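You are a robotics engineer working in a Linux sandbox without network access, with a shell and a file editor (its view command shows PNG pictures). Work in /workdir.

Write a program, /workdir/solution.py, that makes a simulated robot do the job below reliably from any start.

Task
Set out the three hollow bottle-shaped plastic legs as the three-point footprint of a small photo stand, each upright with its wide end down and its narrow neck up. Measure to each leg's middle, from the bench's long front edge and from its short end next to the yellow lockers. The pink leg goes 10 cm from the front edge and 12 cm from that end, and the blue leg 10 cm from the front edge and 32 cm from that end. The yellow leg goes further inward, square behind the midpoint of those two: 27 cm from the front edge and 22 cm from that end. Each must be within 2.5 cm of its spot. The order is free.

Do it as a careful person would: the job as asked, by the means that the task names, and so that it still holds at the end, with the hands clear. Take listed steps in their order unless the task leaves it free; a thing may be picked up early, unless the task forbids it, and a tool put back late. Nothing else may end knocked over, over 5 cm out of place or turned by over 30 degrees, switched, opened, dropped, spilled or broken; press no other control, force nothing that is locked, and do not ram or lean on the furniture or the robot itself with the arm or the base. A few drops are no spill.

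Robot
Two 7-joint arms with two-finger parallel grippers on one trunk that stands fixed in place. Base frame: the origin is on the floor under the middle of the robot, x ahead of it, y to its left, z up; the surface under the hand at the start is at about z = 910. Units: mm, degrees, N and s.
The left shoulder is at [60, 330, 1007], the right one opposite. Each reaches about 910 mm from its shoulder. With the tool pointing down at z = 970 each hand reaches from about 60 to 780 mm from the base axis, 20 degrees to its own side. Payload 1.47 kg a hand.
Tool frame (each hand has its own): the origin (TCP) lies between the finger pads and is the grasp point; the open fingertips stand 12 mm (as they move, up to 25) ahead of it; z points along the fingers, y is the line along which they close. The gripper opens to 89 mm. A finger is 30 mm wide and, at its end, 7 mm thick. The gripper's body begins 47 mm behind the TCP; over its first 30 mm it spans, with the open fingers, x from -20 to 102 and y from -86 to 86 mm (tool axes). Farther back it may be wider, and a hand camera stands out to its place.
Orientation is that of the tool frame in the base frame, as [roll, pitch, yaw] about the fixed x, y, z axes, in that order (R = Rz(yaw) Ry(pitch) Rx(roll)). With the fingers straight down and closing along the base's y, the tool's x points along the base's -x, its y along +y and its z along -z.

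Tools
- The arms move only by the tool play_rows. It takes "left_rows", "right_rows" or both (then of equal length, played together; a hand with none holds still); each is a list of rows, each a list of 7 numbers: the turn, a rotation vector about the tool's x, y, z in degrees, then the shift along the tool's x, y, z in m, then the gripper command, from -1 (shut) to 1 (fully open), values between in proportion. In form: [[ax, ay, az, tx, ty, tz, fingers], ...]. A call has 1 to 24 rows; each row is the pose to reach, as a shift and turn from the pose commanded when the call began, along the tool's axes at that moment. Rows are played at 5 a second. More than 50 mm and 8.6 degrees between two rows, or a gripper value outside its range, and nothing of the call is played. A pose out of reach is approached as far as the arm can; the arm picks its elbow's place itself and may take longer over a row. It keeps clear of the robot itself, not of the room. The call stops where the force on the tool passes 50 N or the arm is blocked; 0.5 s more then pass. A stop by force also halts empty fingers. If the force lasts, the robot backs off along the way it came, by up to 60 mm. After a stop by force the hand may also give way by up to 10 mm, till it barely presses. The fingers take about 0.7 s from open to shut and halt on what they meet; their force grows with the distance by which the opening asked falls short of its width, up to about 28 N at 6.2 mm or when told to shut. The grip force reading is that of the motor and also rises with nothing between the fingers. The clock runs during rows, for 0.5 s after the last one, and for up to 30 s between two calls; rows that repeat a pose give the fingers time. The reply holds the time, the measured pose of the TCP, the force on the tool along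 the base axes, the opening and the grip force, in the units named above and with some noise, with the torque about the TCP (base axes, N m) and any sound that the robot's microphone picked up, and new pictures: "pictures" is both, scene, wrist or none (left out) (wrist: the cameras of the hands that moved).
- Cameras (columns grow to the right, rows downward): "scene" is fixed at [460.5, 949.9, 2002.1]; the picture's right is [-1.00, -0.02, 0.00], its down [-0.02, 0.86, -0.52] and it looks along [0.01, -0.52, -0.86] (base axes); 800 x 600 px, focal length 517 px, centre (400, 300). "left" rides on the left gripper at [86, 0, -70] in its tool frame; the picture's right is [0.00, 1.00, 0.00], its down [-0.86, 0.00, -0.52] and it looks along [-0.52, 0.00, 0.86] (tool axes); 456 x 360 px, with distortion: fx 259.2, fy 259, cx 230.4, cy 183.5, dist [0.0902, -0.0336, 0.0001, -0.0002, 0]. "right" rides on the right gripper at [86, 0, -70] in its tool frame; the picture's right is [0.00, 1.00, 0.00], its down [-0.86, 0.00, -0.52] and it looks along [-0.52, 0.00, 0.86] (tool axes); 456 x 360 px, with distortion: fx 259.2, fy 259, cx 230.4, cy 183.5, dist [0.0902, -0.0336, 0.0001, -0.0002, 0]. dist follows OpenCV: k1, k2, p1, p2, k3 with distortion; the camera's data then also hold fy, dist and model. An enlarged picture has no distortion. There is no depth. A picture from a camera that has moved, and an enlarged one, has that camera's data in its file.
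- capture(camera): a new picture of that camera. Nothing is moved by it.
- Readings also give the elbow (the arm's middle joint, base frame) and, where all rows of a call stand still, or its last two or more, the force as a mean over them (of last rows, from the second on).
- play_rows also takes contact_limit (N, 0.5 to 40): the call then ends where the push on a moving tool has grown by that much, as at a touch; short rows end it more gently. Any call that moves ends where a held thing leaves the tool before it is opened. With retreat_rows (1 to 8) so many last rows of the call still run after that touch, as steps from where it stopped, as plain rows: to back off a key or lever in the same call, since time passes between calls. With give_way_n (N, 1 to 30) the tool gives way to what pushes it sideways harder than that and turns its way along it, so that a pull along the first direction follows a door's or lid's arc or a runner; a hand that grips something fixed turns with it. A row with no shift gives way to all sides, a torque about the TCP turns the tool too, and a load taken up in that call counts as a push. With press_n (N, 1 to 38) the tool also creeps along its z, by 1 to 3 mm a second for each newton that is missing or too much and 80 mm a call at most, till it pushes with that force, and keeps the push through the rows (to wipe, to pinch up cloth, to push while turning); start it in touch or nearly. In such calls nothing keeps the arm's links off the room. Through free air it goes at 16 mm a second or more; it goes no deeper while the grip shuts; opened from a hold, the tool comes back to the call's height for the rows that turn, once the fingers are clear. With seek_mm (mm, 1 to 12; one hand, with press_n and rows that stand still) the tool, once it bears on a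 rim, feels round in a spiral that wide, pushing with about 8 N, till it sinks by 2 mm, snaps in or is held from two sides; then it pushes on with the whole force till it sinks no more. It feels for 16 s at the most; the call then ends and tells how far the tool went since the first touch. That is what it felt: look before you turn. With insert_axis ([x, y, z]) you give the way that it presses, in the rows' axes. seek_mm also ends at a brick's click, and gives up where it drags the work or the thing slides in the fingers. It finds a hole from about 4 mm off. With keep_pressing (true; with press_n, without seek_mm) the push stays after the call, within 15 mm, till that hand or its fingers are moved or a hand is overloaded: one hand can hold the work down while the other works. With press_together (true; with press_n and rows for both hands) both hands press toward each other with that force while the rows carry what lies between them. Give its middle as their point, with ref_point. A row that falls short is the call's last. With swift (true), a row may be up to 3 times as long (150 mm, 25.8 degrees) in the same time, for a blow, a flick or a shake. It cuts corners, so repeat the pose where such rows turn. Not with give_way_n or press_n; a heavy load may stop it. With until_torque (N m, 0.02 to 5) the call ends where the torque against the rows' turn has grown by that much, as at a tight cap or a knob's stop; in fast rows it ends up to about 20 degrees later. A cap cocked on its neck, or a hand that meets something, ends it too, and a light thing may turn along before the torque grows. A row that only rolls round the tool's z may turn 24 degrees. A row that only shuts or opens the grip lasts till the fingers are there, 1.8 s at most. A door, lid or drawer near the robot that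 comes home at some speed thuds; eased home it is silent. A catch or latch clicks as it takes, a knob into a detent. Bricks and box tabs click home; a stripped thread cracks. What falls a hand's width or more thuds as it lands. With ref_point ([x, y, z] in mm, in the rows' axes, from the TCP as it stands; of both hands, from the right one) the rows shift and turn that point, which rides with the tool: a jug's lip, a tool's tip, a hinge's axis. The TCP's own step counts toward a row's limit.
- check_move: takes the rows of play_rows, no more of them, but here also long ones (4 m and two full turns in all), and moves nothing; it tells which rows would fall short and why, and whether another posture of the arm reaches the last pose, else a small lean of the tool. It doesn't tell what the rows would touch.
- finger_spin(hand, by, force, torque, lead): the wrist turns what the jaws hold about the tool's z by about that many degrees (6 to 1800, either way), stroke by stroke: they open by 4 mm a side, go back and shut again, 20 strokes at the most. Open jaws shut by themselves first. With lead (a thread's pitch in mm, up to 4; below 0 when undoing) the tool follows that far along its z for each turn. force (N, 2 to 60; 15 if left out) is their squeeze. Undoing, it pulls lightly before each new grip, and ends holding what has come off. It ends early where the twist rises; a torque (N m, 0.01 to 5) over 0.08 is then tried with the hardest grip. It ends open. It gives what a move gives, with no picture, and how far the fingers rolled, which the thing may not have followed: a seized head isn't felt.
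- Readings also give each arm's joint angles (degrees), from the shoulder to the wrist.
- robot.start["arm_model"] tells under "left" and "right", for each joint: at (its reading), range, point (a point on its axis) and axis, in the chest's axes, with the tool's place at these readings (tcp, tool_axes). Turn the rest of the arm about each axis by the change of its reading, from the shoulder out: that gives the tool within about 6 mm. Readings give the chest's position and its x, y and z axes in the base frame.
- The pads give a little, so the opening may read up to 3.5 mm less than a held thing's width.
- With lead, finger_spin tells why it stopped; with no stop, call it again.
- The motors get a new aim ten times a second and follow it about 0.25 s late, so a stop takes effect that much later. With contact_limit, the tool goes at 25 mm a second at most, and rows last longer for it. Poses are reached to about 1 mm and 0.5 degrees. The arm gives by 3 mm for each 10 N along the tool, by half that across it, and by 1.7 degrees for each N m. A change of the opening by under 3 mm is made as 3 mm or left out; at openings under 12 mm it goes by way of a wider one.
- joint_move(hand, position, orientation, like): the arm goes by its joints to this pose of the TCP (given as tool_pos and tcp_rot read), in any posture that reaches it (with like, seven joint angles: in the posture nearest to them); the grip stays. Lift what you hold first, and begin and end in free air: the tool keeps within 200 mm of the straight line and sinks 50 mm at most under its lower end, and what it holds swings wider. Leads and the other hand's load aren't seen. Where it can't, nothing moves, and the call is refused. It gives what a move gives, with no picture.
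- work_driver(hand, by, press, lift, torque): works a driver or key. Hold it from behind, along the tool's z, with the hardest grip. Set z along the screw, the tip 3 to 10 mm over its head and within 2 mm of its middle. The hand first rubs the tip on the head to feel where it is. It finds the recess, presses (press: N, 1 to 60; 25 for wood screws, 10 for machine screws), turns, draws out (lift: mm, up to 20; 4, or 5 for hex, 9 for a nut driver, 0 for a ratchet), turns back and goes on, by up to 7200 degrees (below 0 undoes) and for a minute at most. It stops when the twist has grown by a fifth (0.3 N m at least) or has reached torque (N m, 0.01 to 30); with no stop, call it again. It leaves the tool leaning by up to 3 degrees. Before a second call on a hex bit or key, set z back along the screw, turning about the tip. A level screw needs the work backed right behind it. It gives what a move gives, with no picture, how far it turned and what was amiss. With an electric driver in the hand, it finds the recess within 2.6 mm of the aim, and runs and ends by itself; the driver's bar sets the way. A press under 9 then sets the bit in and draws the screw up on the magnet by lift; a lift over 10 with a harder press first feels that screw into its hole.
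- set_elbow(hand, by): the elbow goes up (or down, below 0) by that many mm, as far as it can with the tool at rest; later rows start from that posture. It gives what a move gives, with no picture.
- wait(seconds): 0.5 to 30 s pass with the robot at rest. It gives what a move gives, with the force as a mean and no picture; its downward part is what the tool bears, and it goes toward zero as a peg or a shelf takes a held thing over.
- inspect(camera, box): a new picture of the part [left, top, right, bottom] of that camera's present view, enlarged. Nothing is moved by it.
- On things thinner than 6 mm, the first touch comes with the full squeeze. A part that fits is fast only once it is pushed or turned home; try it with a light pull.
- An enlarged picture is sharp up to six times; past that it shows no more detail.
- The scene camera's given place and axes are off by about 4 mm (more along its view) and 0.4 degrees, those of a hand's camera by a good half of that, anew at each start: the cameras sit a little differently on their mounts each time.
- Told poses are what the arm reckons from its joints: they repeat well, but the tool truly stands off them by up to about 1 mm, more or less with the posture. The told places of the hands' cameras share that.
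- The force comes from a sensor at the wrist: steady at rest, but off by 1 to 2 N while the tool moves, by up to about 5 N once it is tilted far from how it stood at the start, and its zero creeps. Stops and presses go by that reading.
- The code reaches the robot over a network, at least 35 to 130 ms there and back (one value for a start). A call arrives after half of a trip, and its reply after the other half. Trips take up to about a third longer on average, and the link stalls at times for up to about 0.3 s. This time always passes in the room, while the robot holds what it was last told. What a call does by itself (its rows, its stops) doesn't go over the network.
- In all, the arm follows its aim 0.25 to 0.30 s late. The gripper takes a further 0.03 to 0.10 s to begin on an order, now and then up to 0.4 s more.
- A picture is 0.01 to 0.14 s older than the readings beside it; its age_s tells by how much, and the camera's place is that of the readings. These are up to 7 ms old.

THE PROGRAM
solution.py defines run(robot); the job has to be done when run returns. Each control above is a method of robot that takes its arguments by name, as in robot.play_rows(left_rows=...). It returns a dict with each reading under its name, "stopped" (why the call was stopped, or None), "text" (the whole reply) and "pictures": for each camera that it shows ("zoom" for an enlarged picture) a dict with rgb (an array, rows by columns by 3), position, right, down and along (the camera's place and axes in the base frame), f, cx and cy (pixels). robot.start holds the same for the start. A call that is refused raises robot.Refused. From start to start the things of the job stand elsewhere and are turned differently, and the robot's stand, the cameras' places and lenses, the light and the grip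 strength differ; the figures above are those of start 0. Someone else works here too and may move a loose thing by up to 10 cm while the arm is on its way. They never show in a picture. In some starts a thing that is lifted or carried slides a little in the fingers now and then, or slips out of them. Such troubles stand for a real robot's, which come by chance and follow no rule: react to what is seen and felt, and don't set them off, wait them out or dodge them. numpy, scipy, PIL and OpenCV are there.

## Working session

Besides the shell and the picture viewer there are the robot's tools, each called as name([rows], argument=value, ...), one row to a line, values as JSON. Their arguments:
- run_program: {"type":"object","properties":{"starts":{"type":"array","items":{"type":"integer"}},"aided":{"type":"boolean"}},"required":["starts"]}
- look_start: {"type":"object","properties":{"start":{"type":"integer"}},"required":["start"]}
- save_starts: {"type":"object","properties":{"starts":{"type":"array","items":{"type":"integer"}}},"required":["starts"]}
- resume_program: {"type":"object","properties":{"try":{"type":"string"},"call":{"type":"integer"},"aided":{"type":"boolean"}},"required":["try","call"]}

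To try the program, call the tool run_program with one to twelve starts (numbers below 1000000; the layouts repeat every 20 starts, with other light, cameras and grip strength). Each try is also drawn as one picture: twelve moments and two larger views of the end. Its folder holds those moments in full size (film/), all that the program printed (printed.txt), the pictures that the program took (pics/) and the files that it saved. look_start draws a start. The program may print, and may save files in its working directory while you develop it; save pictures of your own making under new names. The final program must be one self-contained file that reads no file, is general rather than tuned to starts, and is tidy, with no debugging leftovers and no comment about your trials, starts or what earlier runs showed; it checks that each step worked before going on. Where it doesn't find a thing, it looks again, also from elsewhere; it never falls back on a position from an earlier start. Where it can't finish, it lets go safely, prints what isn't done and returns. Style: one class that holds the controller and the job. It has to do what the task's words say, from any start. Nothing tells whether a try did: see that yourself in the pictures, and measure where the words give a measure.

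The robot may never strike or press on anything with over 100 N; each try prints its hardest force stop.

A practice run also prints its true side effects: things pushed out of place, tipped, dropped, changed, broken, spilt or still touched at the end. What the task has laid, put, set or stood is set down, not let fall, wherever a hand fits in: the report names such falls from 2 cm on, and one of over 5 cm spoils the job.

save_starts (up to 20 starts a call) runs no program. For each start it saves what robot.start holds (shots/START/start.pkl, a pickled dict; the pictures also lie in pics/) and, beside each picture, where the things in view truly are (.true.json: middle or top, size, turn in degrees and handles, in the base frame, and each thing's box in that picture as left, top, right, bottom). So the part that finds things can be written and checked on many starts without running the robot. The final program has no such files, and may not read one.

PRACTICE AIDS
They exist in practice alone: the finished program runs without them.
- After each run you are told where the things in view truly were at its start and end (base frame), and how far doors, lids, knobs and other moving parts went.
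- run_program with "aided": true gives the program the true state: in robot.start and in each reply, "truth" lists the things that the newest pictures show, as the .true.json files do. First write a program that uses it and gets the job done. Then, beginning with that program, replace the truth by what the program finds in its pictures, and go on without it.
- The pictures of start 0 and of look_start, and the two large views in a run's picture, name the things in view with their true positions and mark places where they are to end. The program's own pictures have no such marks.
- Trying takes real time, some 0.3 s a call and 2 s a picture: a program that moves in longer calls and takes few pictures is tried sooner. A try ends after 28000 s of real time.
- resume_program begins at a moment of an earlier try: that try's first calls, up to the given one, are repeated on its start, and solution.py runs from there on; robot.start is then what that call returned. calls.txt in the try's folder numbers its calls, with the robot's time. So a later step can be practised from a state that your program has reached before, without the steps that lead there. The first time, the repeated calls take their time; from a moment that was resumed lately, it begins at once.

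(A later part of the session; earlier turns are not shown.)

View /workdir/dbg/z.png

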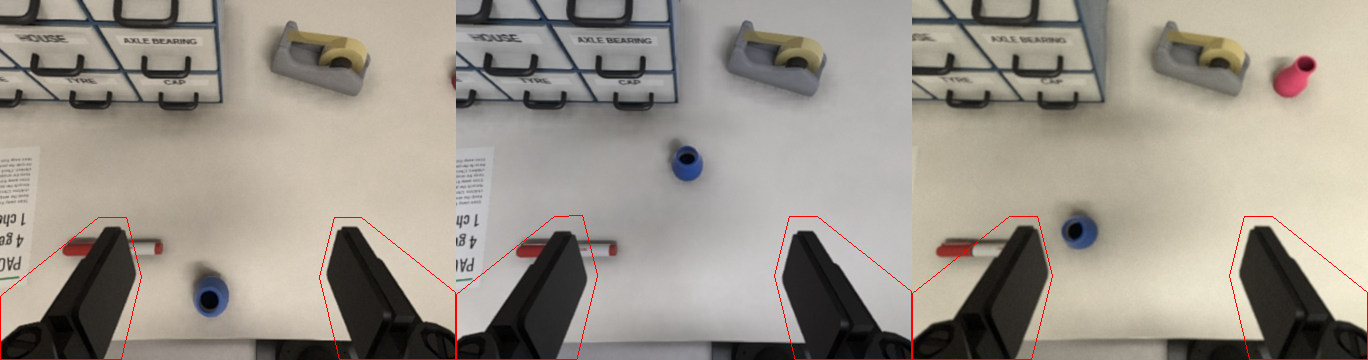

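```bash
cd /workdir && wc -l solution.py && sed -n 1,420p solution.py
```

```text
902 solution.py
"""Set out three bottle-shaped legs as the three-point footprint of a photo stand.

The hand cameras measure the bench's front edge and locker end, find the legs and
map what else stands on the bench. Each leg is then taken by its neck, carried to
its spot and lowered until it touches. The bench is looked over after every move,
and a leg that has been shifted, has slipped or has fallen over is dealt with again.

Units are mm, degrees and N, in the robot's base frame. A hand pose is
(x, y, z, yaw, lean): yaw is the azimuth of the hand's camera side, and lean tips
the fingers from straight down toward that side. The closing axis stays level.
"""

from types import SimpleNamespace

import cv2
import numpy as np
from scipy import ndimage
from scipy.spatial.transform import Rotation


class LegSetter:
    """The controller and the job."""

    # Distances of each leg's spot from the bench's front edge and from its locker end.
    SPOTS = {"pink": (100.0, 120.0), "blue": (100.0, 320.0), "yellow": (270.0, 220.0)}
    TOLERANCE = 25.0
    NEAT = 12.0                 # a leg farther than this from its spot is set again
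    MAX_MOVES = 24
    BENCH_Z = 910.0

    # A leg: hue, and (distance from its middle toward the neck, outer radius) along its axis.
    HUES = {"pink": 344.0, "blue": 223.0, "yellow": 42.0}
    PROFILE = np.array([(-25.0, 25.0), (-10.0, 25.0), (10.0, 16.0), (25.0, 16.0)])
    WALL = 3.0
    LYING = -14.4               # elevation of the axis of a leg that lies on its side
    WAYS = [(0.0, 90.0), (0.0, -90.0), *zip(np.arange(0.0, 360.0, 7.5), [LYING] * 48)]
    GOOD_FIT = 0.72
    EDGE_SLOPE = 0.016          # change of log brightness per pixel that counts as an edge

    # The hand.
    SIDE = {"left": 1.0, "right": -1.0}
    FULL_OPENING = 89.0
    PAD_HALF_WIDTH = 15.0
    BITE = 13.0                 # length of the leg that the pads cover
    HOVER = 70.0
    CARRY_GAP = 40.0
    TOUCH = 5.0
    SLACK = 32.0                # how much wider than the leg the fingers open
    ELBOW_ROOM = 68.0           # least distance between the middles of two legs when setting one down
    ARM_REACH, WRIST, WRIST_OFFSET = 632.0, 247.0, 76.0
    REST_JOINTS = (-40.0, -45.0, 0.0, 120.0, -10.0, 65.0, -30.0)
    ROW_SHIFT, ROW_TURN, MAX_ROWS = 45.0, 8.0, 24

    # Poses of the left hand, high up and near the robot; the right hand mirrors them.
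    REST = (390.0, 400.0, 1200.0, -25.0, 45.0)
    LOOKOUTS = ((450.0, 200.0, 1200.0, -18.0, 28.0), (450.0, 120.0, 1200.0, -25.0, 50.0),
                (400.0, 300.0, 1260.0, 0.0, 25.0), (430.0, 330.0, 1230.0, 15.0, 55.0))

    # The obstacle map: cell size, its lower corner and its number of cells in x, y and z.
    CELL = 10.0
    MAP_ORIGIN = np.array([100.0, -800.0, BENCH_Z])
    MAP_SHAPE = (105, 170, 50)
    MIN_GAP, AMPLE_GAP = 5.0, 25.0

    class Setback(Exception):
        """A step did not work out as planned."""

    def __init__(self, robot):
        self.robot = robot
        self.state = dict(robot.start)
        self.arms = robot.start["arm_model"]
        self.chest = np.array(robot.start["chest position"], float)
        self.jaws = {hand: self.FULL_OPENING for hand in self.SIDE}
        self.corner = None      # where the front edge meets the locker end
        self.bench_axes = None  # rows: inward from the front edge, along it from the end
        self.legs = {}
        self.setbacks = dict.fromkeys(self.SPOTS, 0)
        cells = np.stack(np.indices(self.MAP_SHAPE[:2]), -1)
        self.cells = self.MAP_ORIGIN[:2] + self.CELL * cells
        self.ceiling = self.CELL * self.MAP_SHAPE[2]
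        self.heights = np.full(self.MAP_SHAPE[:2], self.ceiling)
        self.free_distance = None

    # ------------------------------------------------------------------ pictures

    @staticmethod
    def project(picture, points):
        """Pixels (column, row) at which a picture shows base-frame points."""
        rays = np.asarray(points, float) - picture["position"]
        depth = np.maximum(rays @ picture["along"], 1.0)
        x, y = rays @ picture["right"] / depth, rays @ picture["down"] / depth
        k1, k2 = picture.get("dist", (0.0, 0.0))[:2]
        r2 = np.minimum(x * x + y * y, 1.5)
        stretch = 1 + k1 * r2 + k2 * r2 * r2
        return np.stack([picture["cx"] + picture["f"] * x * stretch,
                         picture["cy"] + picture.get("fy", picture["f"]) * y * stretch], -1) - 0.5

    @staticmethod
    def on_plane(picture, pixels, z):
        """(x, y) at which the rays through pixels meet the level plane at height z."""
        pixels = np.asarray(pixels, float) + 0.5
        lens = np.array([[picture["f"], 0, picture["cx"]],
                         [0, picture.get("fy", picture["f"]), picture["cy"]], [0, 0, 1]])
        flat = cv2.undistortPoints(pixels.reshape(-1, 1, 2), lens,
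                                   np.asarray(picture.get("dist", np.zeros(5)))).reshape(pixels.shape)
        rays = flat[..., :1] * picture["right"] + flat[..., 1:] * picture["down"] + picture["along"]
        run = (z - picture["position"][2]) / np.minimum(rays[..., 2:], -1e-3)
        return picture["position"][:2] + rays[..., :2] * run

    def analyse(self, camera, picture):
        """Split a picture into bare bench top, edges and fingers, and balance its colours."""
        rgb = picture["rgb"].astype(np.float32)
        soft = cv2.GaussianBlur(rgb, (0, 0), 1.2)
        pixels = np.stack(np.indices(rgb.shape[:2])[::-1], -1)
        ground = self.on_plane(picture, pixels, self.BENCH_Z)
        ahead = (np.abs(ground[..., 0] - 600) < 280) & (np.abs(ground[..., 1] - 100) < 480)
        value = soft.max(2)
        bright = np.percentile(value[ahead] if ahead.any() else value, 90)
        level = np.log(soft + 25)
        slope = np.hypot(cv2.Sobel(level, -1, 1, 0), cv2.Sobel(level, -1, 0, 1)).max(2) / 8
        pale = (soft.min(2) > 0.62 * value) & (value > 0.45 * bright)
        regions, count = ndimage.label(ndimage.binary_opening(pale & (slope < self.EDGE_SLOPE), iterations=2))
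        top = regions == 1 + np.bincount(regions[ahead], minlength=count + 2)[1:].argmax()
        white = np.median(rgb[top], 0) if top.any() else np.full(3, bright)
        hsv = cv2.cvtColor(rgb / np.maximum(white, 1).astype(np.float32), cv2.COLOR_RGB2HSV)
        return SimpleNamespace(camera=camera, picture=picture, ground=ground, slope=slope, hsv=hsv,
                               top=ndimage.binary_dilation(top, np.ones((3, 3)), iterations=2),
                               fingers=self.finger_mask(camera, picture))

    def finger_mask(self, camera, picture):
        """The pixels that a hand's own fingers may cover."""
        mask = np.zeros(picture["rgb"].shape[:2], np.uint8)
        if camera in self.SIDE:
            half = self.opening(camera) / 2
            tip = self.fingertip(2 * half) + 3
            position, rotation = self.tool(camera)
            outline = [(half - 2, tip), (half + 9, tip), (half + 16, -20), (half + 30, -45), (half - 8, -45)]
            for side in (1, -1):
                corners = position + np.array([(x, side * y, z) for x in (-18, 18) for y, z in outline]) @ rotation.T
                cv2.fillConvexPoly(mask, cv2.convexHull(self.project(picture, corners).astype(np.int32)), 1)
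        return mask > 0

    def view(self, camera):
        """Take and analyse a new picture."""
        return self.analyse(camera, self.robot.capture(camera=camera)["pictures"][camera])

    # ------------------------------------------------------------------ the bench

    def fit_corner(self, view):
        """(corner, axes) of the bench from a view that looks down on it, or None."""
        slope, eye = view.slope, view.picture["position"][:2]
        ridge = (slope >= ndimage.maximum_filter1d(slope, 5, 0)) | (slope >= ndimage.maximum_filter1d(slope, 5, 1))
        rim = ndimage.binary_dilation(view.top, iterations=15) & ~view.fingers & ridge & (slope > self.EDGE_SLOPE)
        points, weights = view.ground[rim] - eye, np.minimum(slope[rim] / (4 * self.EDGE_SLOPE), 1.0) ** 2
        bins = np.arange(-451.0, 0.0, 2.0)

        def support(direction):
            """Weight of edge pixels on each line across direction, from the outside up to the camera."""
            return np.convolve(np.histogram(points @ direction, bins, weights=weights)[0], [0.5, 1, 1, 1, 0.5], "same")

        frames = [Rotation.from_euler("z", turn, degrees=True).as_matrix()[:2, :2].T
                  for turn in np.arange(-15, 15.01, 0.25)]
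        axes = max(frames, key=lambda frame: sum((support(direction) ** 2).sum() for direction in frame))
        distances = []
        for direction in axes:
            lines = support(direction)
            peaks = (lines >= ndimage.maximum_filter1d(lines, 9)) & (lines > max(50.0, 0.4 * lines.max()))
            if not peaks.any():
                return None
            offsets = points @ direction
            on_innermost = np.abs(offsets - bins[np.flatnonzero(peaks)[-1]] - 1) < 5
            distances.append(np.average(offsets[on_innermost], weights=weights[on_innermost]))
        return eye + np.array(distances) @ axes, axes

    def from_corner(self, xy):
        """Distances of points from the front edge and from the locker end."""
        return (np.asarray(xy)[..., :2] - self.corner) @ self.bench_axes.T

    def spot(self, colour):
        """Where the leg of that colour is to stand."""
        return self.corner + np.array(self.SPOTS[colour]) @ self.bench_axes

    def carve(self, view):
        """Lower the obstacle map wherever a hand camera sees through to the bare bench."""
        rows, columns = view.top.shape
        for height in np.arange(0.0, 250.0, self.CELL):
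            unsettled = self.heights > height
            cells = self.cells[unsettled]
            points = np.column_stack([cells, np.full(len(cells), self.BENCH_Z + height)])
            u, v = np.round(self.project(view.picture, points)).astype(int).T
            seen = (u >= 0) & (u < columns) & (v >= 0) & (v < rows)
            seen[seen] = view.top[v[seen], u[seen]]
            self.heights[unsettled] = np.where(seen, height, self.heights[unsettled])
        self.free_distance = None

    def obstacle_heights(self):
        """Heights of all but the legs; furniture is widened for handles that overhang."""
        heights = self.heights.copy()
        for leg in self.legs.values():
            heights[np.linalg.norm(self.cells - leg.middle[:2], axis=-1) < 42] = 0
        inward, along = np.moveaxis(self.from_corner(self.cells), -1, 0)
        heights[(inward < 15) | ((along < 15) & (along > -280))] = 0
        furniture = ndimage.binary_opening(heights > 150, np.ones((9, 9)))
        heights[ndimage.distance_transform_edt(~furniture) * self.CELL <= 30] = self.ceiling
        return heights

    def obstacle_distance(self, points):
        """Distance of points from the nearest mapped obstacle."""
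        if self.free_distance is None:
            levels = self.CELL * (np.arange(self.MAP_SHAPE[2]) + 0.5)
            free = levels > self.obstacle_heights()[..., None]
            self.free_distance = (ndimage.distance_transform_edt(free) - 0.5) * self.CELL
        index = (points - self.MAP_ORIGIN) / self.CELL - (0, 0, 0.5)
        return ndimage.map_coordinates(self.free_distance, np.moveaxis(index, -1, 0), order=1, mode="nearest")

    # ------------------------------------------------------------------ the legs

    @staticmethod
    def direction(heading, elevation):
        """Unit vector with that azimuth and elevation."""
        heading, elevation = np.radians(heading), np.radians(elevation)
        return np.array([np.cos(heading) * np.cos(elevation), np.sin(heading) * np.cos(elevation), np.sin(elevation)])

    def resting_leg(self, xy, heading=0.0, elevation=90.0):
        """A leg that touches the bench; heading and elevation tell where its neck points."""
        axis = self.direction(heading, elevation)
        depth = (self.PROFILE[:, 1] * np.hypot(*axis[:2]) - self.PROFILE[:, 0] * axis[2]).max()
        return SimpleNamespace(middle=np.array([*xy[:2], self.BENCH_Z + depth]), axis=axis,
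                               heading=heading, elevation=elevation)

    def draw_leg(self, leg, eye, to_pixels, shape):
        """Masks of a leg's outline and of the opening that faces the eye."""
        across = self.direction(leg.heading + 90, 0)
        angles = np.linspace(0, 2 * np.pi, 20, endpoint=False)[:, None]
        circle = np.cos(angles) * across + np.sin(angles) * self.direction(leg.heading, leg.elevation + 90)
        facing = self.PROFILE[-1 if (eye - leg.middle) @ leg.axis > 0 else 0]
        sections = np.vstack([self.PROFILE, facing - (0, self.WALL)])
        rings = leg.middle + sections[:, None, :1] * leg.axis + sections[:, None, 1:] * circle
        rings = np.round(to_pixels(rings) * 16).astype(np.int32)
        outline, opening = np.zeros(shape, np.uint8), np.zeros(shape, np.uint8)
        for i in range(len(self.PROFILE) - 1):
            cv2.fillConvexPoly(outline, cv2.convexHull(np.vstack(rings[i:i + 2])), 1, shift=4)
        cv2.fillConvexPoly(opening, rings[-1], 1, shift=4)
        return outline > 0, opening > 0

    def fit_blob(self, view, blob):
        """Explain a blob by each way of resting: a list of legs, each with its fit."""
        picture, pixels = view.picture, np.argwhere(blob)[:, ::-1]
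        zoom = 80 / np.ptp(pixels, axis=0).max()
        origin = pixels.mean(0) - 80 / zoom
        warp = zoom * np.column_stack([np.eye(2), -origin])
        blob, visible, value = (cv2.warpAffine(layer.astype(np.float32), warp, (160, 160))
                                for layer in (blob, blob | ~view.fingers, view.hsv[..., 2]))
        blob, visible = blob > 0.5, visible > 0.5
        dark = blob & (value < 0.62 * np.percentile(value[blob], 70))

        def to_pixels(points):
            return (self.project(picture, points) - origin) * zoom

        def centre(mask):
            moments = cv2.moments(mask.view(np.uint8), True)
            pixel = np.array([moments["m10"], moments["m01"]]) / max(moments["m00"], 1)
            return self.on_plane(picture, pixel / zoom + origin, self.BENCH_Z + 22)

        target, fits = centre(blob), []
        for way in self.WAYS:
            xy = target
            for _ in range(5):
                leg = self.resting_leg(xy, *way)
                outline, opening = self.draw_leg(leg, picture["position"], to_pixels, blob.shape)
                shown = outline & visible
                step = target - centre(shown)
                if np.linalg.norm(step) < 0.5:
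                    break
                xy = xy + step
            wrong_shade = (opening ^ dark) & blob & outline
            leg.fit = ((shown & blob).sum() - 0.5 * wrong_shade.sum()) / (shown | blob).sum()
            leg.shown = shown.sum() / max(outline.sum(), 1)
            fits.append(leg)
        return fits

    def sight(self, view, colour):
        """The fits of the blob of that colour that looks most like a leg, or None."""
        hue, saturation, value = np.moveaxis(view.hsv, -1, 0)
        tinted = (np.abs((hue - self.HUES[colour] + 180) % 360 - 180) < 18) & (saturation > 0.32) & (value > 0.05)
        tinted = ndimage.binary_fill_holes(ndimage.binary_closing(ndimage.binary_opening(tinted), iterations=2))
        blobs, count = ndimage.label(tinted)
        best, best_fit = None, self.GOOD_FIT
        for label in 1 + np.flatnonzero(np.bincount(blobs.ravel(), minlength=count + 1)[1:] > 60):
            blob = blobs == label
            xy = self.on_plane(view.picture, np.argwhere(blob).mean(0)[::-1], self.BENCH_Z + 25)
            distance = np.linalg.norm((*xy, self.BENCH_Z + 25) - view.picture["position"])
            area = blob.sum() * (distance / view.picture["f"]) ** 2
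            on_bench = self.from_corner(xy).min() > -15 and xy[0] < 1050 and xy[1] < 1000
            if not (on_bench and 500 < area < 6000 and np.median(saturation[blob]) > 0.5):
                continue
            fits = self.fit_blob(view, blob)
            leg = max(fits, key=lambda leg: leg.fit)
            if leg.fit > best_fit and leg.shown > 0.65:
                best, best_fit = fits, leg.fit
        return best

    def locate(self, views, colour):
        """The leg of that colour as views of one moment show it, or None."""
        sightings = []
        for view in views:
            fits = self.sight(view, colour)
            if fits:
                leg = max(fits, key=lambda leg: leg.fit)
                ray = view.picture["position"] - leg.middle
                error = (3.0 + 0.012 * (ray @ ray) / ray[2]) / leg.shown ** 2
                sightings.append((error, leg, fits))
        if not sightings:
            return None
        error, surest, choices = min(sightings, key=lambda sighting: sighting[0])
        agreeing = [(1 / other_error ** 2, [way.fit for way in fits]) for other_error, leg, fits in sightings
                    if np.linalg.norm(leg.middle - surest.middle) < 20 + other_error]
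        votes = np.average([fits for _, fits in agreeing], 0, [weight for weight, _ in agreeing])
        votes[0] += 0.02
        leg = choices[votes.argmax()]
        leg.error = error
        return leg

    def look(self, *cameras, held=None):
        """Bring the legs and the map up to date; returns the colours that were seen."""
        views = [self.view(camera) for camera in cameras]
        seen = set()
        for colour in self.SPOTS:
            leg, known = None if colour == held else self.locate(views, colour), self.legs.get(colour)
            if leg is None:
                continue
            seen.add(colour)
            if (known is None or leg.error < 1.3 * known.error or leg.elevation != known.elevation
                    or np.linalg.norm(leg.middle - known.middle) > leg.error):
                self.legs[colour] = leg
        for view in views:
            if view.camera in self.SIDE and held is None:
                self.carve(view)
        return seen

    def offset(self, colour):
        """How far a leg is from its spot; infinite unless it is known to stand upright."""
        leg = self.legs.get(colour)
        if leg is None or leg.elevation != 90:
            return np.inf
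        return np.linalg.norm(leg.middle[:2] - self.spot(colour))

    def room(self, xy, colour):
        """Distance from a point to the nearest leg of another colour."""
        return min((np.linalg.norm(leg.middle[:2] - xy) for other, leg in self.legs.items() if other != colour),
                   default=np.inf)

    # ------------------------------------------------------------------ hand and arm geometry

    @classmethod
    def frame(cls, pose):
        """The tool's rotation matrix at a pose."""
        x, z = cls.direction(pose[3], pose[4]), cls.direction(pose[3], pose[4] - 90)
        return np.column_stack([x, cls.direction(pose[3] - 90, 0), z])

    def tool(self, hand):
        """Measured position and rotation matrix of a tool."""
        return (np.array(self.state[f"{hand}_tool_pos"], float),
                Rotation.from_euler("xyz", self.state[f"{hand}_tcp_rot"], degrees=True).as_matrix())

    def joints(self, hand):
        return np.array(self.state[f"{hand}_joint angles"], float)

    def opening(self, hand):
        return self.state[f"{hand}_opening"]

    def fingertip(self, opening):
        """How far the fingertips stand ahead of the TCP."""
        return 25.0 - 13.0 * (max(opening, 0.0) / self.FULL_OPENING) ** 2.6

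    def bearing(self, hand, xy):
        """Azimuth of a point as seen from a shoulder."""
        shoulder = self.chest + self.arms[hand]["point"][0]
        return np.degrees(np.arctan2(xy[1] - shoulder[1], xy[0] - shoulder[0]))

    def pose(self, hand):
        """A hand's measured pose, its yaw counted through the wrist's real turn."""
        position, rotation = self.tool(hand)
        yaw = np.degrees(np.arctan2(rotation[0, 1], -rotation[1, 1]))
        rough = self.bearing(hand, position) + self.SIDE[hand] * self.joints(hand)[6]
        lean = np.degrees(np.arctan2(rotation[2, 0], -rotation[2, 2]))
        return np.array([*position, rough + (yaw - rough + 180) % 360 - 180, lean])

    def mirrored(self, hand, pose):
        return np.array(pose) * (1, self.SIDE[hand], 1, self.SIDE[hand], 1)

    @staticmethod
    def raised(pose, by):
        return pose + (0, 0, by, 0, 0)

    def steps(self, waypoints, shift):
        """Poses along waypoints, without the first, no farther apart than a row may be."""
        poses = []
        for start, end in zip(waypoints, waypoints[1:]):
            change = end - start
            count = int(max(np.linalg.norm(change[:3]) / shift, np.linalg.norm(change[3:]) / self.ROW_TURN)) + 1
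            poses += [start + change * (i + 1) / count for i in range(count)]
        return poses

    def links(self, hand, joints):
        """Points and axes of the joints, and the tool's position and rotation, at joint angles."""
        arm = self.arms[hand]
        rotation, shift, points, axes = np.eye(3), self.chest, [], []
        for point, axis, angle in zip(np.array(arm["point"]), np.array(arm["axis"]), np.radians(joints - arm["at"])):
            points.append(rotation @ point + shift)
            axes.append(rotation @ axis)
            rotation = rotation @ cv2.Rodrigues(angle * axis)[0]
            shift = points[-1] - rotation @ point
        return np.array(points), np.array(axes), rotation @ arm["tcp"] + shift, rotation @ np.array(arm["tool_axes"]).T

    def follow(self, hand, joints, waypoints):
        """Joint angles at the end of a way and balls that cover the arm along it; None if out of reach."""
        limits, balls = np.array(self.arms[hand]["range"]) + (6, -6), []
        for pose in self.steps(waypoints, self.ROW_SHIFT):
            wanted = self.frame(pose)
```

```bash
cd /workdir && sed -n 420,900p solution.py
```

```text
            wanted = self.frame(pose)
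            for _ in range(6):
                points, axes, position, rotation = self.links(hand, joints)
                miss = np.concatenate([(pose[:3] - position) / 300, cv2.Rodrigues(wanted @ rotation.T)[0][:, 0]])
                if np.linalg.norm(miss) < 0.005:
                    break
                jacobian = np.hstack([np.cross(axes, position - points) / 300, axes]).T
                step = jacobian.T @ np.linalg.solve(jacobian @ jacobian.T + 1e-3 * np.eye(6), miss)
                joints = joints + np.degrees(step)
            else:
                return None
            shoulder, elbow, wrist = points[0], points[3], points[5]
            stretched = np.linalg.norm(wrist - shoulder) > self.ARM_REACH
            if stretched or (joints < limits[:, 0]).any() or (joints > limits[:, 1]).any():
                return None
            balls += [(*(elbow + share * (wrist - elbow)), 60.0) for share in (0.0, 0.25, 0.5, 0.75)]
            balls += [(*(wrist + across * axes[5]), 48.0) for across in (-55.0, 0.0, 55.0)]
        return joints, np.array(balls)

    def hand_balls(self, opening):
        """Balls (x, y, z, radius) in the tool frame that cover the hand."""
        half, tip = opening / 2, self.fingertip(opening)
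        finger = [(8, half + 3, tip - 8, 8), (-8, half + 3, tip - 8, 8), (6, half + 7, tip - 26, 11),
                  (-6, half + 7, tip - 26, 11), (0, half + 12, tip - 48, 16), (0, 52 + 0.44 * half, -56, 17),
                  (0, 25, -77, 34), (0, 18, -115, 38)]
        middle = [(92, 0, -82, 24), (62, 0, -110, 14), (-42, 0, -90, 22), (-42, 0, -118, 22),
                  (0, 0, -165, 44), (0, 0, -210, 44), (0, 0, -255, 46)]
        return np.vstack([finger, np.array(finger) * (1, -1, 1, 1), middle])

    def swept(self, balls, poses):
        """Tool-frame balls as they stand at each of the poses."""
        return np.vstack([np.column_stack([pose[:3] + balls[:, :3] @ self.frame(pose).T, balls[:, 3]])
                          for pose in poses])

    def gap(self, balls, ignore=None):
        """Least distance of balls from the map's obstacles, the bench and the legs but one."""
        centres = balls[:, :3]
        distance = np.minimum(self.obstacle_distance(centres), centres[:, 2] - self.BENCH_Z + self.MIN_GAP)
        for colour, leg in self.legs.items():
            if colour != ignore:
                for along, radius in ((-12.0, 28.0), (13.0, 20.0)):
                    to_leg = np.linalg.norm(centres - leg.middle - along * leg.axis, axis=1) - radius
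                    distance = np.minimum(distance, to_leg)
        return (distance - balls[:, 3]).min()

    # ------------------------------------------------------------------ planning

    def route(self, hand, joints, start, end, balls, held=None):
        """(waypoints, joint angles at the end) of a clear way between two poses, or None."""
        at_ends = self.gap(self.swept(balls, [start, end]), held)
        for rise, swerve in ((0, 0), (40, 0), (80, 0), (40, 90), (130, 0), (90, 90), (130, 180)):
            level = min(start[2], end[2]) + rise
            first, last = (self.raised(pose, max(0.0, level - pose[2])) for pose in (start, end))
            corners = [start, first, *([(first + last) / 2 - (swerve, 0, 0, 0, 0)] if swerve else []), last, end]
            waypoints = [start] + [b for a, b in zip(corners, corners[1:]) if np.abs(b - a).max() > 0]
            needed = min(self.AMPLE_GAP, at_ends - 3)
            if len(waypoints) == 1:
                return [start, end], joints
            if self.gap(self.swept(balls, self.steps(waypoints, 15.0)), held) >= needed:
                arm = self.follow(hand, joints, waypoints)
                if arm and self.gap(arm[1], held) >= self.MIN_GAP:
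                    return waypoints, arm[0]
        return None

    def grip(self, leg, yaw, lean):
        """(pose, width): how the pads take the end of a leg that is nearer to the hand."""
        rotation = self.frame((0, 0, 0, yaw, lean))
        by_neck = leg.axis @ rotation[:, 2] < 0.1
        outward, width = (leg.axis, 2 * self.PROFILE[-1, 1]) if by_neck else (-leg.axis, 2 * self.PROFILE[0, 1])
        # The leg's axis passes 10 mm behind the middle of the fingertip and leaves the pad BITE from the leg's end.
        across, _, along = np.maximum(np.abs(outward @ rotation), 1e-3)
        to_pad_edge = min(10.0 / along, self.PAD_HALF_WIDTH / across)
        tip = leg.middle + outward * (self.PROFILE[-1, 0] - self.BITE + to_pad_edge) + 10.0 * rotation[:, 2]
        tip[2] = max(tip[2], self.BENCH_Z + 4 + self.PAD_HALF_WIDTH * abs(rotation[2, 0]))
        return np.array([*(tip - self.fingertip(width) * rotation[:, 2]), yaw, lean]), width

    def release_pose(self, leg, pick, xy, yaw, lean):
        """The pose at which a leg taken at pick touches the bench at xy."""
        turn = self.frame((0, 0, 0, yaw, lean)) @ self.frame(pick).T
        axis = turn @ leg.axis
        laid = self.resting_leg(xy, yaw, np.degrees(np.arcsin(np.clip(axis[2], -1, 1))))
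        return np.array([*(laid.middle + turn @ (pick[:3] - leg.middle)), yaw, lean])

    def yaws(self, hand, xy):
        """The yaws that the wrist has room for at a place."""
        bearing = self.bearing(hand, xy)
        return [yaw for yaw in np.arange(-240.0, 241.0, 15.0) if abs(yaw - bearing) < 150]

    def grip_choices(self, hand, leg):
        """(yaw, lean when taken, lean when set down, cost) of the ways to move a leg or to turn it up."""
        if leg.elevation == 90:
            return [(yaw, lean, lean, lean) for yaw in self.yaws(hand, leg.middle) for lean in (0, 15, 30, 45)]
        if leg.elevation == -90:
            return [(yaw, -25, 45, 0) for yaw in self.yaws(hand, leg.middle)]
        choices = []
        for half_turns in range(-3, 2):
            yaw = leg.heading + 180 * half_turns
            if abs(yaw - self.bearing(hand, leg.middle)) < 175:
                choices += [(yaw, lean, lean, 500 + lean) for lean in (0, 15, 30, 45)]
                if half_turns % 2 == 0:
                    choices += [(yaw, -15, 70, 0), (yaw, -15, 62, 20)]
        return choices

    def pose_cost(self, hand, pose, balls, colour):
        """Cost of coming straight down to a pose; None if that is plainly too far or too tight."""
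        wrist = pose[:3] + (0, 0, self.HOVER) - self.WRIST * self.frame(pose)[:, 2]
        reach = np.linalg.norm(wrist - self.chest - self.arms[hand]["point"][0]) - self.WRIST_OFFSET
        if reach > self.ARM_REACH:
            return None
        gap = self.gap(self.swept(balls, [self.raised(pose, by) for by in np.linspace(0, self.HOVER, 5)]), colour)
        if gap < self.MIN_GAP:
            return None
        twist = abs(pose[3] - self.bearing(hand, pose))
        return (6 * max(0.0, self.AMPLE_GAP - gap) + max(0.0, reach - self.ARM_REACH + 60)
                + twist * (0.15 + abs(pose[4]) / 100))

    def shaft(self, hand, joints, top, bottom, colour):
        """Joint angles after going straight from top to bottom; None if the arm cannot."""
        arm = self.follow(hand, joints, [top, bottom])
        return arm[0] if arm and self.gap(arm[1], colour) >= self.MIN_GAP else None

    def plan_delivery(self, hand, joints, colour, pick, width, lean, targets):
        """Ways (carry, release pose) to bring a leg from pick to one of the targets, best first."""
        leg, balls = self.legs[colour], self.hand_balls(width + self.SLACK)
        releases = []
        for rank, xy in enumerate(targets):
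            for yaw in self.yaws(hand, xy):
                release = self.release_pose(leg, pick, xy, yaw, lean)
                cost = self.pose_cost(hand, release, balls, colour)
                if cost is not None:
                    releases.append((cost + 0.1 * abs(yaw - pick[3]) + 10 * rank, len(releases), xy, release))
        load = np.vstack([self.hand_balls(width), (*((leg.middle - pick[:3]) @ self.frame(pick)), 36.0)])
        lifted = self.raised(pick, self.CARRY_GAP)
        for _, _, xy, release in sorted(releases)[:8]:
            over = self.raised(release, self.CARRY_GAP)
            carry = self.route(hand, joints, lifted, over, load, colour)
            if carry and self.shaft(hand, carry[1], self.raised(release, self.HOVER), release, colour) is not None:
                yield carry[0], release, xy

    def plan(self, colour, targets, hands):
        """The best way found to move a leg to one of the targets, or None."""
        leg, picks = self.legs[colour], []
        for hand in hands:
            now = self.pose(hand)
            far = min(np.linalg.norm(xy - (self.chest + self.arms[hand]["point"][0])[:2]) for xy in targets)
            for yaw, lean, last_lean, cost in self.grip_choices(hand, leg):
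                pick, width = self.grip(leg, yaw, lean)
                strain = self.pose_cost(hand, pick, self.hand_balls(width + self.SLACK), colour)
                if strain is not None:
                    stay = -40 if self.is_at(hand, self.raised(pick, self.HOVER)) else 0.05 * abs(yaw - now[3])
                    cost += strain + stay + 0.3 * max(0.0, far - 550)
                    picks.append((cost, len(picks), hand, pick, width, last_lean))
        failures = {}
        for _, _, hand, pick, width, last_lean in sorted(picks):
            kind = (hand, pick[4], last_lean)
            if failures.get(kind, 0) >= 4:
                continue
            failures[kind] = failures.get(kind, 0) + 1
            hover = self.raised(pick, self.HOVER)
            approach = self.route(hand, self.joints(hand), self.pose(hand), hover, self.hand_balls(self.FULL_OPENING))
            joints = approach and self.shaft(hand, approach[1], hover, pick, colour)
            if joints is None:
                continue
            for carry, release, xy in self.plan_delivery(hand, joints, colour, pick, width, last_lean, targets):
                if self.in_reach(hand, [*approach[0], pick, *carry, release, self.raised(release, self.HOVER)]):
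                    return SimpleNamespace(colour=colour, targets=targets, hand=hand, approach=approach[0], pick=pick,
                                           width=width, carry=carry, release=release, target=xy)
        return None

    def free_places(self, colour):
        """Clear places, well apart and nearest to its spot first, where a leg can stand for a while."""
        cells = self.cells[::2, ::2].reshape(-1, 2)
        clear = self.obstacle_distance(np.column_stack([cells, np.full(len(cells), self.BENCH_Z + 10)])) > 90
        cells = cells[clear & (self.from_corner(cells).min(1) > 90)]
        avoid = [self.spot(other) for other in self.SPOTS if other != colour] + [self.legs[colour].middle[:2]]
        places = []
        for xy in sorted(cells, key=lambda xy: np.linalg.norm(xy - self.spot(colour))):
            if self.room(xy, colour) > 110 and all(np.linalg.norm(xy - other) > 90 for other in avoid + places):
                places.append(xy)
        return places[:8]

    def next_move(self, colours):
        """A move that brings one of the legs onto its spot or else helps toward that; None if there is none."""
        room = {colour: self.room(self.spot(colour), colour) for colour in colours if colour in self.legs}
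        order = sorted(room, key=lambda colour: (self.setbacks[colour] // 2, -min(room[colour], 140), self.offset(colour)))
        for colour in order:
            targets = [self.spot(colour)] if room[colour] > self.ELBOW_ROOM else []
            if self.legs[colour].elevation != 90:
                targets = (targets if room[colour] > 110 else []) + self.free_places(colour)
            plan = targets and self.plan(colour, targets, self.SIDE)
            if plan:
                return plan
        for colour in order:
            leg = self.legs[colour]
            in_the_way = any(np.linalg.norm(leg.middle[:2] - self.spot(other)) < 90 for other in room if other != colour)
            places = self.free_places(colour)
            if not in_the_way:
                places = [xy for xy in places if np.linalg.norm(xy - self.spot(colour)) < self.offset(colour) - 60]
            plan = places and self.plan(colour, places, self.SIDE)
            if plan:
                return plan
        return None

    # ------------------------------------------------------------------ moving

    def rows(self, hand, poses):
        """Rows for play_rows that lead from where the hand is through poses."""
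        position, rotation = self.tool(hand)
        fingers = 2 * self.jaws[hand] / self.FULL_OPENING - 1
        return [[*Rotation.from_matrix(rotation.T @ self.frame(pose)).as_rotvec(degrees=True).tolist(),
                 *((pose[:3] - position) @ rotation / 1000).tolist(), float(fingers)] for pose in poses]

    def in_reach(self, hand, waypoints):
        """Whether the robot itself finds that a hand can follow waypoints."""
        poses = waypoints[1:1]
        for start, end in zip(waypoints, waypoints[1:]):
            count = int(np.linalg.norm((end - start)[3:]) / 40) + 1
            poses += [start + (end - start) * (i + 1) / count for i in range(count)]
        reply = self.robot.check_move(**{f"{hand}_rows": self.rows(hand, poses[:self.MAX_ROWS])})
        return "fall short" not in reply["text"]

    def is_at(self, hand, pose):
        change = pose - self.pose(hand)
        return np.linalg.norm(change[:3]) < 14 and np.linalg.norm(change[3:]) < 9

    def play(self, hand, waypoints, shift=ROW_SHIFT, **options):
        """Move through waypoints; returns why the move was stopped, or None."""
        poses = self.steps([self.pose(hand), *waypoints], shift)
        for first in range(0, len(poses), self.MAX_ROWS):
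            rows = self.rows(hand, poses[first:first + self.MAX_ROWS])
            self.state.update(self.robot.play_rows(**{f"{hand}_rows": rows}, **options))
            if self.state["stopped"]:
                return self.state["stopped"]
        return None

    def go(self, hand, *waypoints):
        """Move through free air, and check that the hand has arrived."""
        stopped = self.play(hand, waypoints)
        if stopped or not self.is_at(hand, waypoints[-1]):
            raise self.Setback(f"the {hand} hand did not arrive ({stopped or 'it fell short'})")

    def feel_down(self, hand, pose, shift):
        """Go slowly to a pose below; returns how far above it the hand met something, or None."""
        stopped = self.play(hand, [pose], shift, contact_limit=self.TOUCH)
        return self.pose(hand)[2] - pose[2] if stopped else None

    def set_jaws(self, hand, opening):
        self.jaws[hand] = opening
        row = [0.0] * 6 + [float(2 * opening / self.FULL_OPENING - 1)]
        self.state.update(self.robot.play_rows(**{f"{hand}_rows": [row] * 2}))

    def holding(self, hand):
        return self.jaws[hand] == 0 and self.opening(hand) > 15

    def travel(self, hand, pose):
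        """Take an empty hand to a pose by a clear way."""
        way = self.route(hand, self.joints(hand), self.pose(hand), pose, self.hand_balls(self.FULL_OPENING))
        if way is None:
            raise self.Setback(f"no clear way for the {hand} hand")
        self.jaws[hand] = self.FULL_OPENING
        self.go(hand, *way[0][1:])

    def take_rest_posture(self, hand):
        """From high up near the robot, swing an arm to its rest pose with the elbow up."""
        rest = self.mirrored(hand, self.REST)
        orientation = Rotation.from_matrix(self.frame(rest)).as_euler("xyz", degrees=True)
        self.state.update(self.robot.joint_move(hand=hand, position=rest[:3].tolist(),
                                                orientation=orientation.tolist(), like=list(self.REST_JOINTS)))
        if not self.is_at(hand, rest):
            raise self.Setback(f"the {hand} arm did not reach its rest pose")

    def rest(self):
        """Bring both hands to their rest poses, from where they overlook the bench."""
        for hand in self.SIDE:
            rest = self.mirrored(hand, self.REST)
            if not self.is_at(hand, rest):
                try:
                    self.travel(hand, rest)
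                except self.Setback:
                    now = self.pose(hand)
                    self.play(hand, [self.raised(now, 60), np.array([rest[0], now[1], rest[2], *now[3:]])], 20.0)
            if np.abs(self.joints(hand) - self.REST_JOINTS).max() > 25 or not self.is_at(hand, rest):
                self.take_rest_posture(hand)

    # ------------------------------------------------------------------ steps of the job

    def footprint_lookout(self):
        """A pose from which the right hand's camera looks straight down on the three spots."""
        middle = np.mean([self.spot(colour) for colour in self.SPOTS], 0)
        return np.array([middle[0] - 25, middle[1], self.BENCH_Z + 250, 10.0, 30.0])

    def measure_bench(self):
        """Find the front edge and the locker end, from several places until two views agree."""
        lookouts = [self.mirrored("right", pose) for pose in self.LOOKOUTS]
        found = []
        while lookouts:
            self.go("right", lookouts.pop(0))
            view = self.view("right")
            self.carve(view)
            edges = self.fit_corner(view)
            if edges is None:
                continue
            self.corner, self.bench_axes = edges
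            for corner, axes in found:
                if np.linalg.norm(corner - self.corner) < 8 and np.abs(axes - self.bench_axes).max() < 0.03:
                    self.corner, self.bench_axes = (corner + self.corner) / 2, (axes + self.bench_axes) / 2
                    return
            if len(found) < 3:
                lookouts.insert(0, self.footprint_lookout() + (0, 20 * len(found), 0, 0, 0))
            found.append(edges)
        self.corner = None
        raise self.Setback("the bench's front edge and locker end were not found")

    def search(self, colours):
        """Look over the bench from other places until these legs have been seen; returns those that were not."""
        missing = set(colours)
        for hand in self.SIDE:
            for pose in self.LOOKOUTS:
                if missing:
                    self.go(hand, self.mirrored(hand, pose))
                    missing -= self.look(hand, "scene")
            self.rest()
        return missing

    def hover_over(self, plan):
        """Go over the leg and look, anew if it is not where the plan has it; returns the plan that holds, or None."""
        colour, hand = plan.colour, plan.hand
        for _ in range(5):
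            self.jaws[hand] = self.FULL_OPENING
            self.go(hand, *plan.approach[1:])
            self.legs[colour].error = np.inf
            if colour not in self.look(hand) and colour not in self.look("scene", *self.SIDE):
                del self.legs[colour]
                raise self.Setback(f"the {colour} leg is no longer in sight")
            if self.offset(colour) <= self.NEAT:
                return None
            targets = [xy for xy in plan.targets if self.room(xy, colour) > self.ELBOW_ROOM]
            plan = targets and self.plan(colour, targets, [hand])
            if not plan:
                raise self.Setback(f"the {hand} hand cannot move the {colour} leg as things stand now")
            if self.is_at(hand, plan.approach[-1]):
                return plan
        raise self.Setback(f"the {colour} leg keeps changing its place")

    def pick_up(self, plan):
        """Lower the open fingers around the leg, check that it is between them, grip and lift."""
        colour, hand = plan.colour, plan.hand
        self.jaws[hand] = plan.width + self.SLACK
        self.go(hand, plan.approach[-1])
        short = self.feel_down(hand, plan.pick, 5.0)
        if short is not None and short > 4:
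            raise self.Setback(f"the fingers met something on the way down to the {colour} leg")
        leg = self.locate([self.view(hand)], colour)
        if leg and np.linalg.norm(leg.middle - self.legs[colour].middle) > 9:
            raise self.Setback(f"the {colour} leg is not between the fingers")
        self.set_jaws(hand, 0.0)
        if abs(self.opening(hand) - plan.width) > 9:
            self.set_jaws(hand, plan.width + self.SLACK)
            raise self.Setback(f"the fingers did not close on the {colour} leg")
        self.carry(plan, plan.carry[0])

    def carry(self, plan, *waypoints):
        """Move with the leg, and check that it is still held."""
        for _ in range(3):
            stopped = self.play(plan.hand, waypoints, 30.0)
            if not self.holding(plan.hand):
                raise self.Setback(f"the {plan.colour} leg slipped out of the fingers")
            if stopped or not self.is_at(plan.hand, waypoints[-1]):
                raise self.Setback(f"the {plan.colour} leg did not arrive ({stopped or 'the hand fell short'})")
            return

    def set_down(self, hand, release):
        """Lower the held leg until it touches the bench, let go and rise."""
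        self.feel_down(hand, self.raised(release, -8), 3.0)
        self.let_go(hand)

    def let_go(self, hand):
        self.set_jaws(hand, min(self.FULL_OPENING, max(self.opening(hand), 2 * self.PROFILE[-1, 1]) + self.SLACK))
        self.go(hand, self.raised(self.pose(hand), self.HOVER))

    def move_leg(self, plan):
        """Carry out a move and check what came of it."""
        plan = self.hover_over(plan)
        if plan is None:
            return
        colour, hand = plan.colour, plan.hand
        self.pick_up(plan)
        self.carry(plan, *plan.carry[1:])
        self.look(hand, "scene", held=colour)
        if self.room(plan.target, colour) < self.ELBOW_ROOM - 8:
            raise self.Setback(f"another leg now stands where the {colour} leg was to go")
        self.set_down(hand, plan.release)
        del self.legs[colour]
        if colour not in self.look(hand):
            raise self.Setback(f"the {colour} leg is not seen where it was set down")

    def recover(self, colour):
        """After a setback, set down what is still held and lift the hands off the bench."""
        for hand in self.SIDE:
            now = self.pose(hand)
            if self.holding(hand):
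                self.put_aside(hand, colour)
            elif now[2] < self.BENCH_Z + 110:
                self.jaws[hand] = self.opening(hand)
                self.play(hand, [self.raised(now, self.HOVER)], 20.0)
                self.state.update(self.robot.wait(seconds=1.5))

    def put_aside(self, hand, colour):
        """Set a held leg down on the nearest clear place that the hand can get to."""
        now = self.pose(hand)
        load = np.vstack([self.hand_balls(self.FULL_OPENING), (0, 0, 35, 38)])
        for xy in sorted(self.free_places(colour), key=lambda xy: np.linalg.norm(xy - now[:2])):
            way = self.route(hand, self.joints(hand), now, np.array([*xy, *now[2:]]), load, colour)
            if way and self.in_reach(hand, way[0]):
                self.play(hand, way[0][1:], 30.0)
                break
        now = self.pose(hand)
        self.set_down(hand, np.array([*now[:2], self.BENCH_Z + 25, *now[3:]]))
        del self.legs[colour]

    def unfinished(self):
        return [colour for colour in self.SPOTS if self.offset(colour) > self.NEAT]

    def check_footprint(self):
        """Measure all legs afresh from straight above; returns the colours that are not right."""
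        self.travel("right", self.footprint_lookout())
        self.legs.clear()
        self.look("right", "left", "scene")
        return self.unfinished()

    def work(self):
        """Move legs until a fresh look finds all of them on their spots, or nothing more can be done."""
        idle = 0
        for _ in range(self.MAX_MOVES):
            plan = None
            try:
                if not self.unfinished() and not self.check_footprint():
                    return
                self.rest()
                self.look("left", "right", "scene")
                self.search(set(self.SPOTS) - set(self.legs))
                plan = self.next_move(self.unfinished())
                if plan:
                    idle = 0
                    self.move_leg(plan)
                elif self.unfinished():
                    idle += 1
                    if idle > 2:
                        return
                    self.search({None})
            except (self.Setback, self.robot.Refused) as setback:
                print(f"Setback: {setback}.")
                if plan:
                    self.setbacks[plan.colour] += 1
                self.recover(plan and plan.colour)

    def do_job(self):
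        try:
            for hand in self.SIDE:
                self.carve(self.analyse(hand, self.robot.start["pictures"][hand]))
                self.take_rest_posture(hand)
            self.measure_bench()
            self.work()
        except (self.Setback, self.robot.Refused) as setback:
            print(f"Stopped: {setback}.")
        self.report()

    def report(self):
        for colour in self.SPOTS:
            leg = self.legs.get(colour)
            if leg is None:
                print(f"Not done: the {colour} leg was not found.")
            elif leg.elevation != 90:
                print(f"Not done: the {colour} leg does not stand upright.")
            else:
                inward, along = self.from_corner(leg.middle)
                verdict = "Done" if self.offset(colour) <= self.TOLERANCE else "Not done"
                print(f"{verdict}: the {colour} leg stands {inward:.0f} mm from the front edge "
                      f"and {along:.0f} mm from the end.")
```

```bash
cd /workdir && sed -n '900,$p' solution.py; cat dbg/ed.py; cat dbg/data.py; cat dbg/test_perc.py; ls runs
```

```text
def run(robot):
    LegSetter(robot).do_job()
class Ed:
    def __init__(s,f='/workdir/solution.py'): s.f=f; s.s=open(f).read()
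    def rep(s,a,b):
        assert s.s.count(a)==1,(s.s.count(a),a)
        s.s=s.s.replace(a,b)
    def between(s,a,b,new):
        i=s.s.index(a); j=s.s.index(b,i); s.s=s.s[:i]+new+s.s[j:]
    def save(s): open(s.f,'w').write(s.s)
import pickle, glob, json, numpy as np
def survey(s):
    st,log=pickle.load(open(f'/workdir/runs/004_start{s}/log.pkl','rb'))
    pics=[(c,p) for c,p in st['pictures'].items()]+[(c,r['pictures'][c]) for c,_,r in log]
    T={t['name']:t for r in [st]+[r for _,_,r in log] for t in r['truth']}
    return pics,T
def shots(s):
    st=pickle.load(open(f'/workdir/shots/{s}/start.pkl','rb'))
    T={t['name']:t for c in ('scene','left','right') for t in json.load(open(f'/workdir/shots/{s}/pics/000_{c}.true.json'))['things']}
    return list(st['pictures'].items()),T
SURVEYS=[0,4,6,9,10,12,16,17,19]
def project(p,X):
    d=np.asarray(X,float)-p['position']; w=d@p['along']
    x=d@p['right']/w; y=d@p['down']/w; k=p.get('dist',np.zeros(5)); r2=x*x+y*y; g=1+k[0]*r2+k[1]*r2*r2
    return np.stack([p['cx']+p['f']*x*g,p['cy']+p.get('fy',p['f'])*y*g],-1)

def states(s):
    if s>=100: return [pickle.load(open(f'/workdir/shots/{s-100}/start.pkl','rb'))]*3
    st,log=pickle.load(open(f'/workdir/runs/004_start{s}/log.pkl','rb'))
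    return [st]*3+[x for _,x,_ in log]
import sys,time; sys.path.insert(0,'dbg'); sys.path.insert(0,'.')
from data import *
import cv2
from types import SimpleNamespace
from solution import LegSetter
np.set_printoptions(suppress=True,precision=2,linewidth=170)
st0=pickle.load(open('shots/0/start.pkl','rb'))
maps=[]; E={'scene':[],'wrist':[]}; miss=0
for s,(pics,T) in [(s,survey(s)) for s in SURVEYS]+[(100+s,shots(s)) for s in range(20)]:
    J=LegSetter(SimpleNamespace(start=st0)); ST=states(s); b=np.array(T['packing bench top']['top'][:2])-(300,600)
    t=time.time(); V=[(J.state.update(st),J.analyse(c,p))[1] for (c,p),st in zip(pics,ST)]; ta=(time.time()-t)/len(V)
    J.corner=b; J.bench_axes=np.eye(2)
    if s<100:
        out=[]
        for i in (6,7):
            r=J.fit_corner(V[i]); out.append(None if r is None else ((r[0]-b).round(1),np.degrees(r[1][0,1]).round(2)))
        print(s,'corner',out)
    t=time.time()
    for k in J.SPOTS:
        X=np.array(T[k+' pipe reducer']['centre'])
        for i,v in enumerate(V):
            f=J.sight(v,k)
            if f is None: continue
            l=max(f,key=lambda l:l.fit); e=np.linalg.norm(l.middle[:2]-X[:2])
            ok=l.fit>J.GOOD_FIT and l.shown>.55
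            if ok and (l.elevation!=90 or e>13): print('  ',s,k,i,v.camera,'el',l.elevation,'err %.0f fit %.2f up %.2f shown %.2f'%(e,l.fit,f[0].fit,l.shown))
            if e>40 and not ok: print('  false',s,k,i,v.camera,l.middle,'fit %.2f shown %.2f'%(l.fit,l.shown))
            if e<40: E['scene' if v.camera=='scene' else 'wrist'].append([e,l.fit,f[0].fit-max(x.fit for x in f[1:]),l.shown])
        J.legs[k]=J.resting_leg(X)
    if s<100:
        t=time.time()
        for v in V:
            if v.camera!='scene': J.carve(v)
        h=J.obstacle_heights()
        im=cv2.applyColorMap(np.clip(h*1.3,0,255).astype(np.uint8),cv2.COLORMAP_JET)[10:95,35:150]
        maps.append(cv2.resize(im,None,fx=4,fy=4,interpolation=cv2.INTER_NEAREST))
for k,v in E.items(): print(k,len(v)); print(np.percentile(v,[0,5,25,50,95,100],axis=0))
print('analyse s',ta)
cv2.imwrite('dbg/z.png',np.vstack([np.hstack(maps[i:i+3]) for i in (0,3,6)]))
002_start4
003_start4
004_start0
004_start10
004_start12
004_start16
004_start17
004_start19
004_start4
004_start6
004_start9
```

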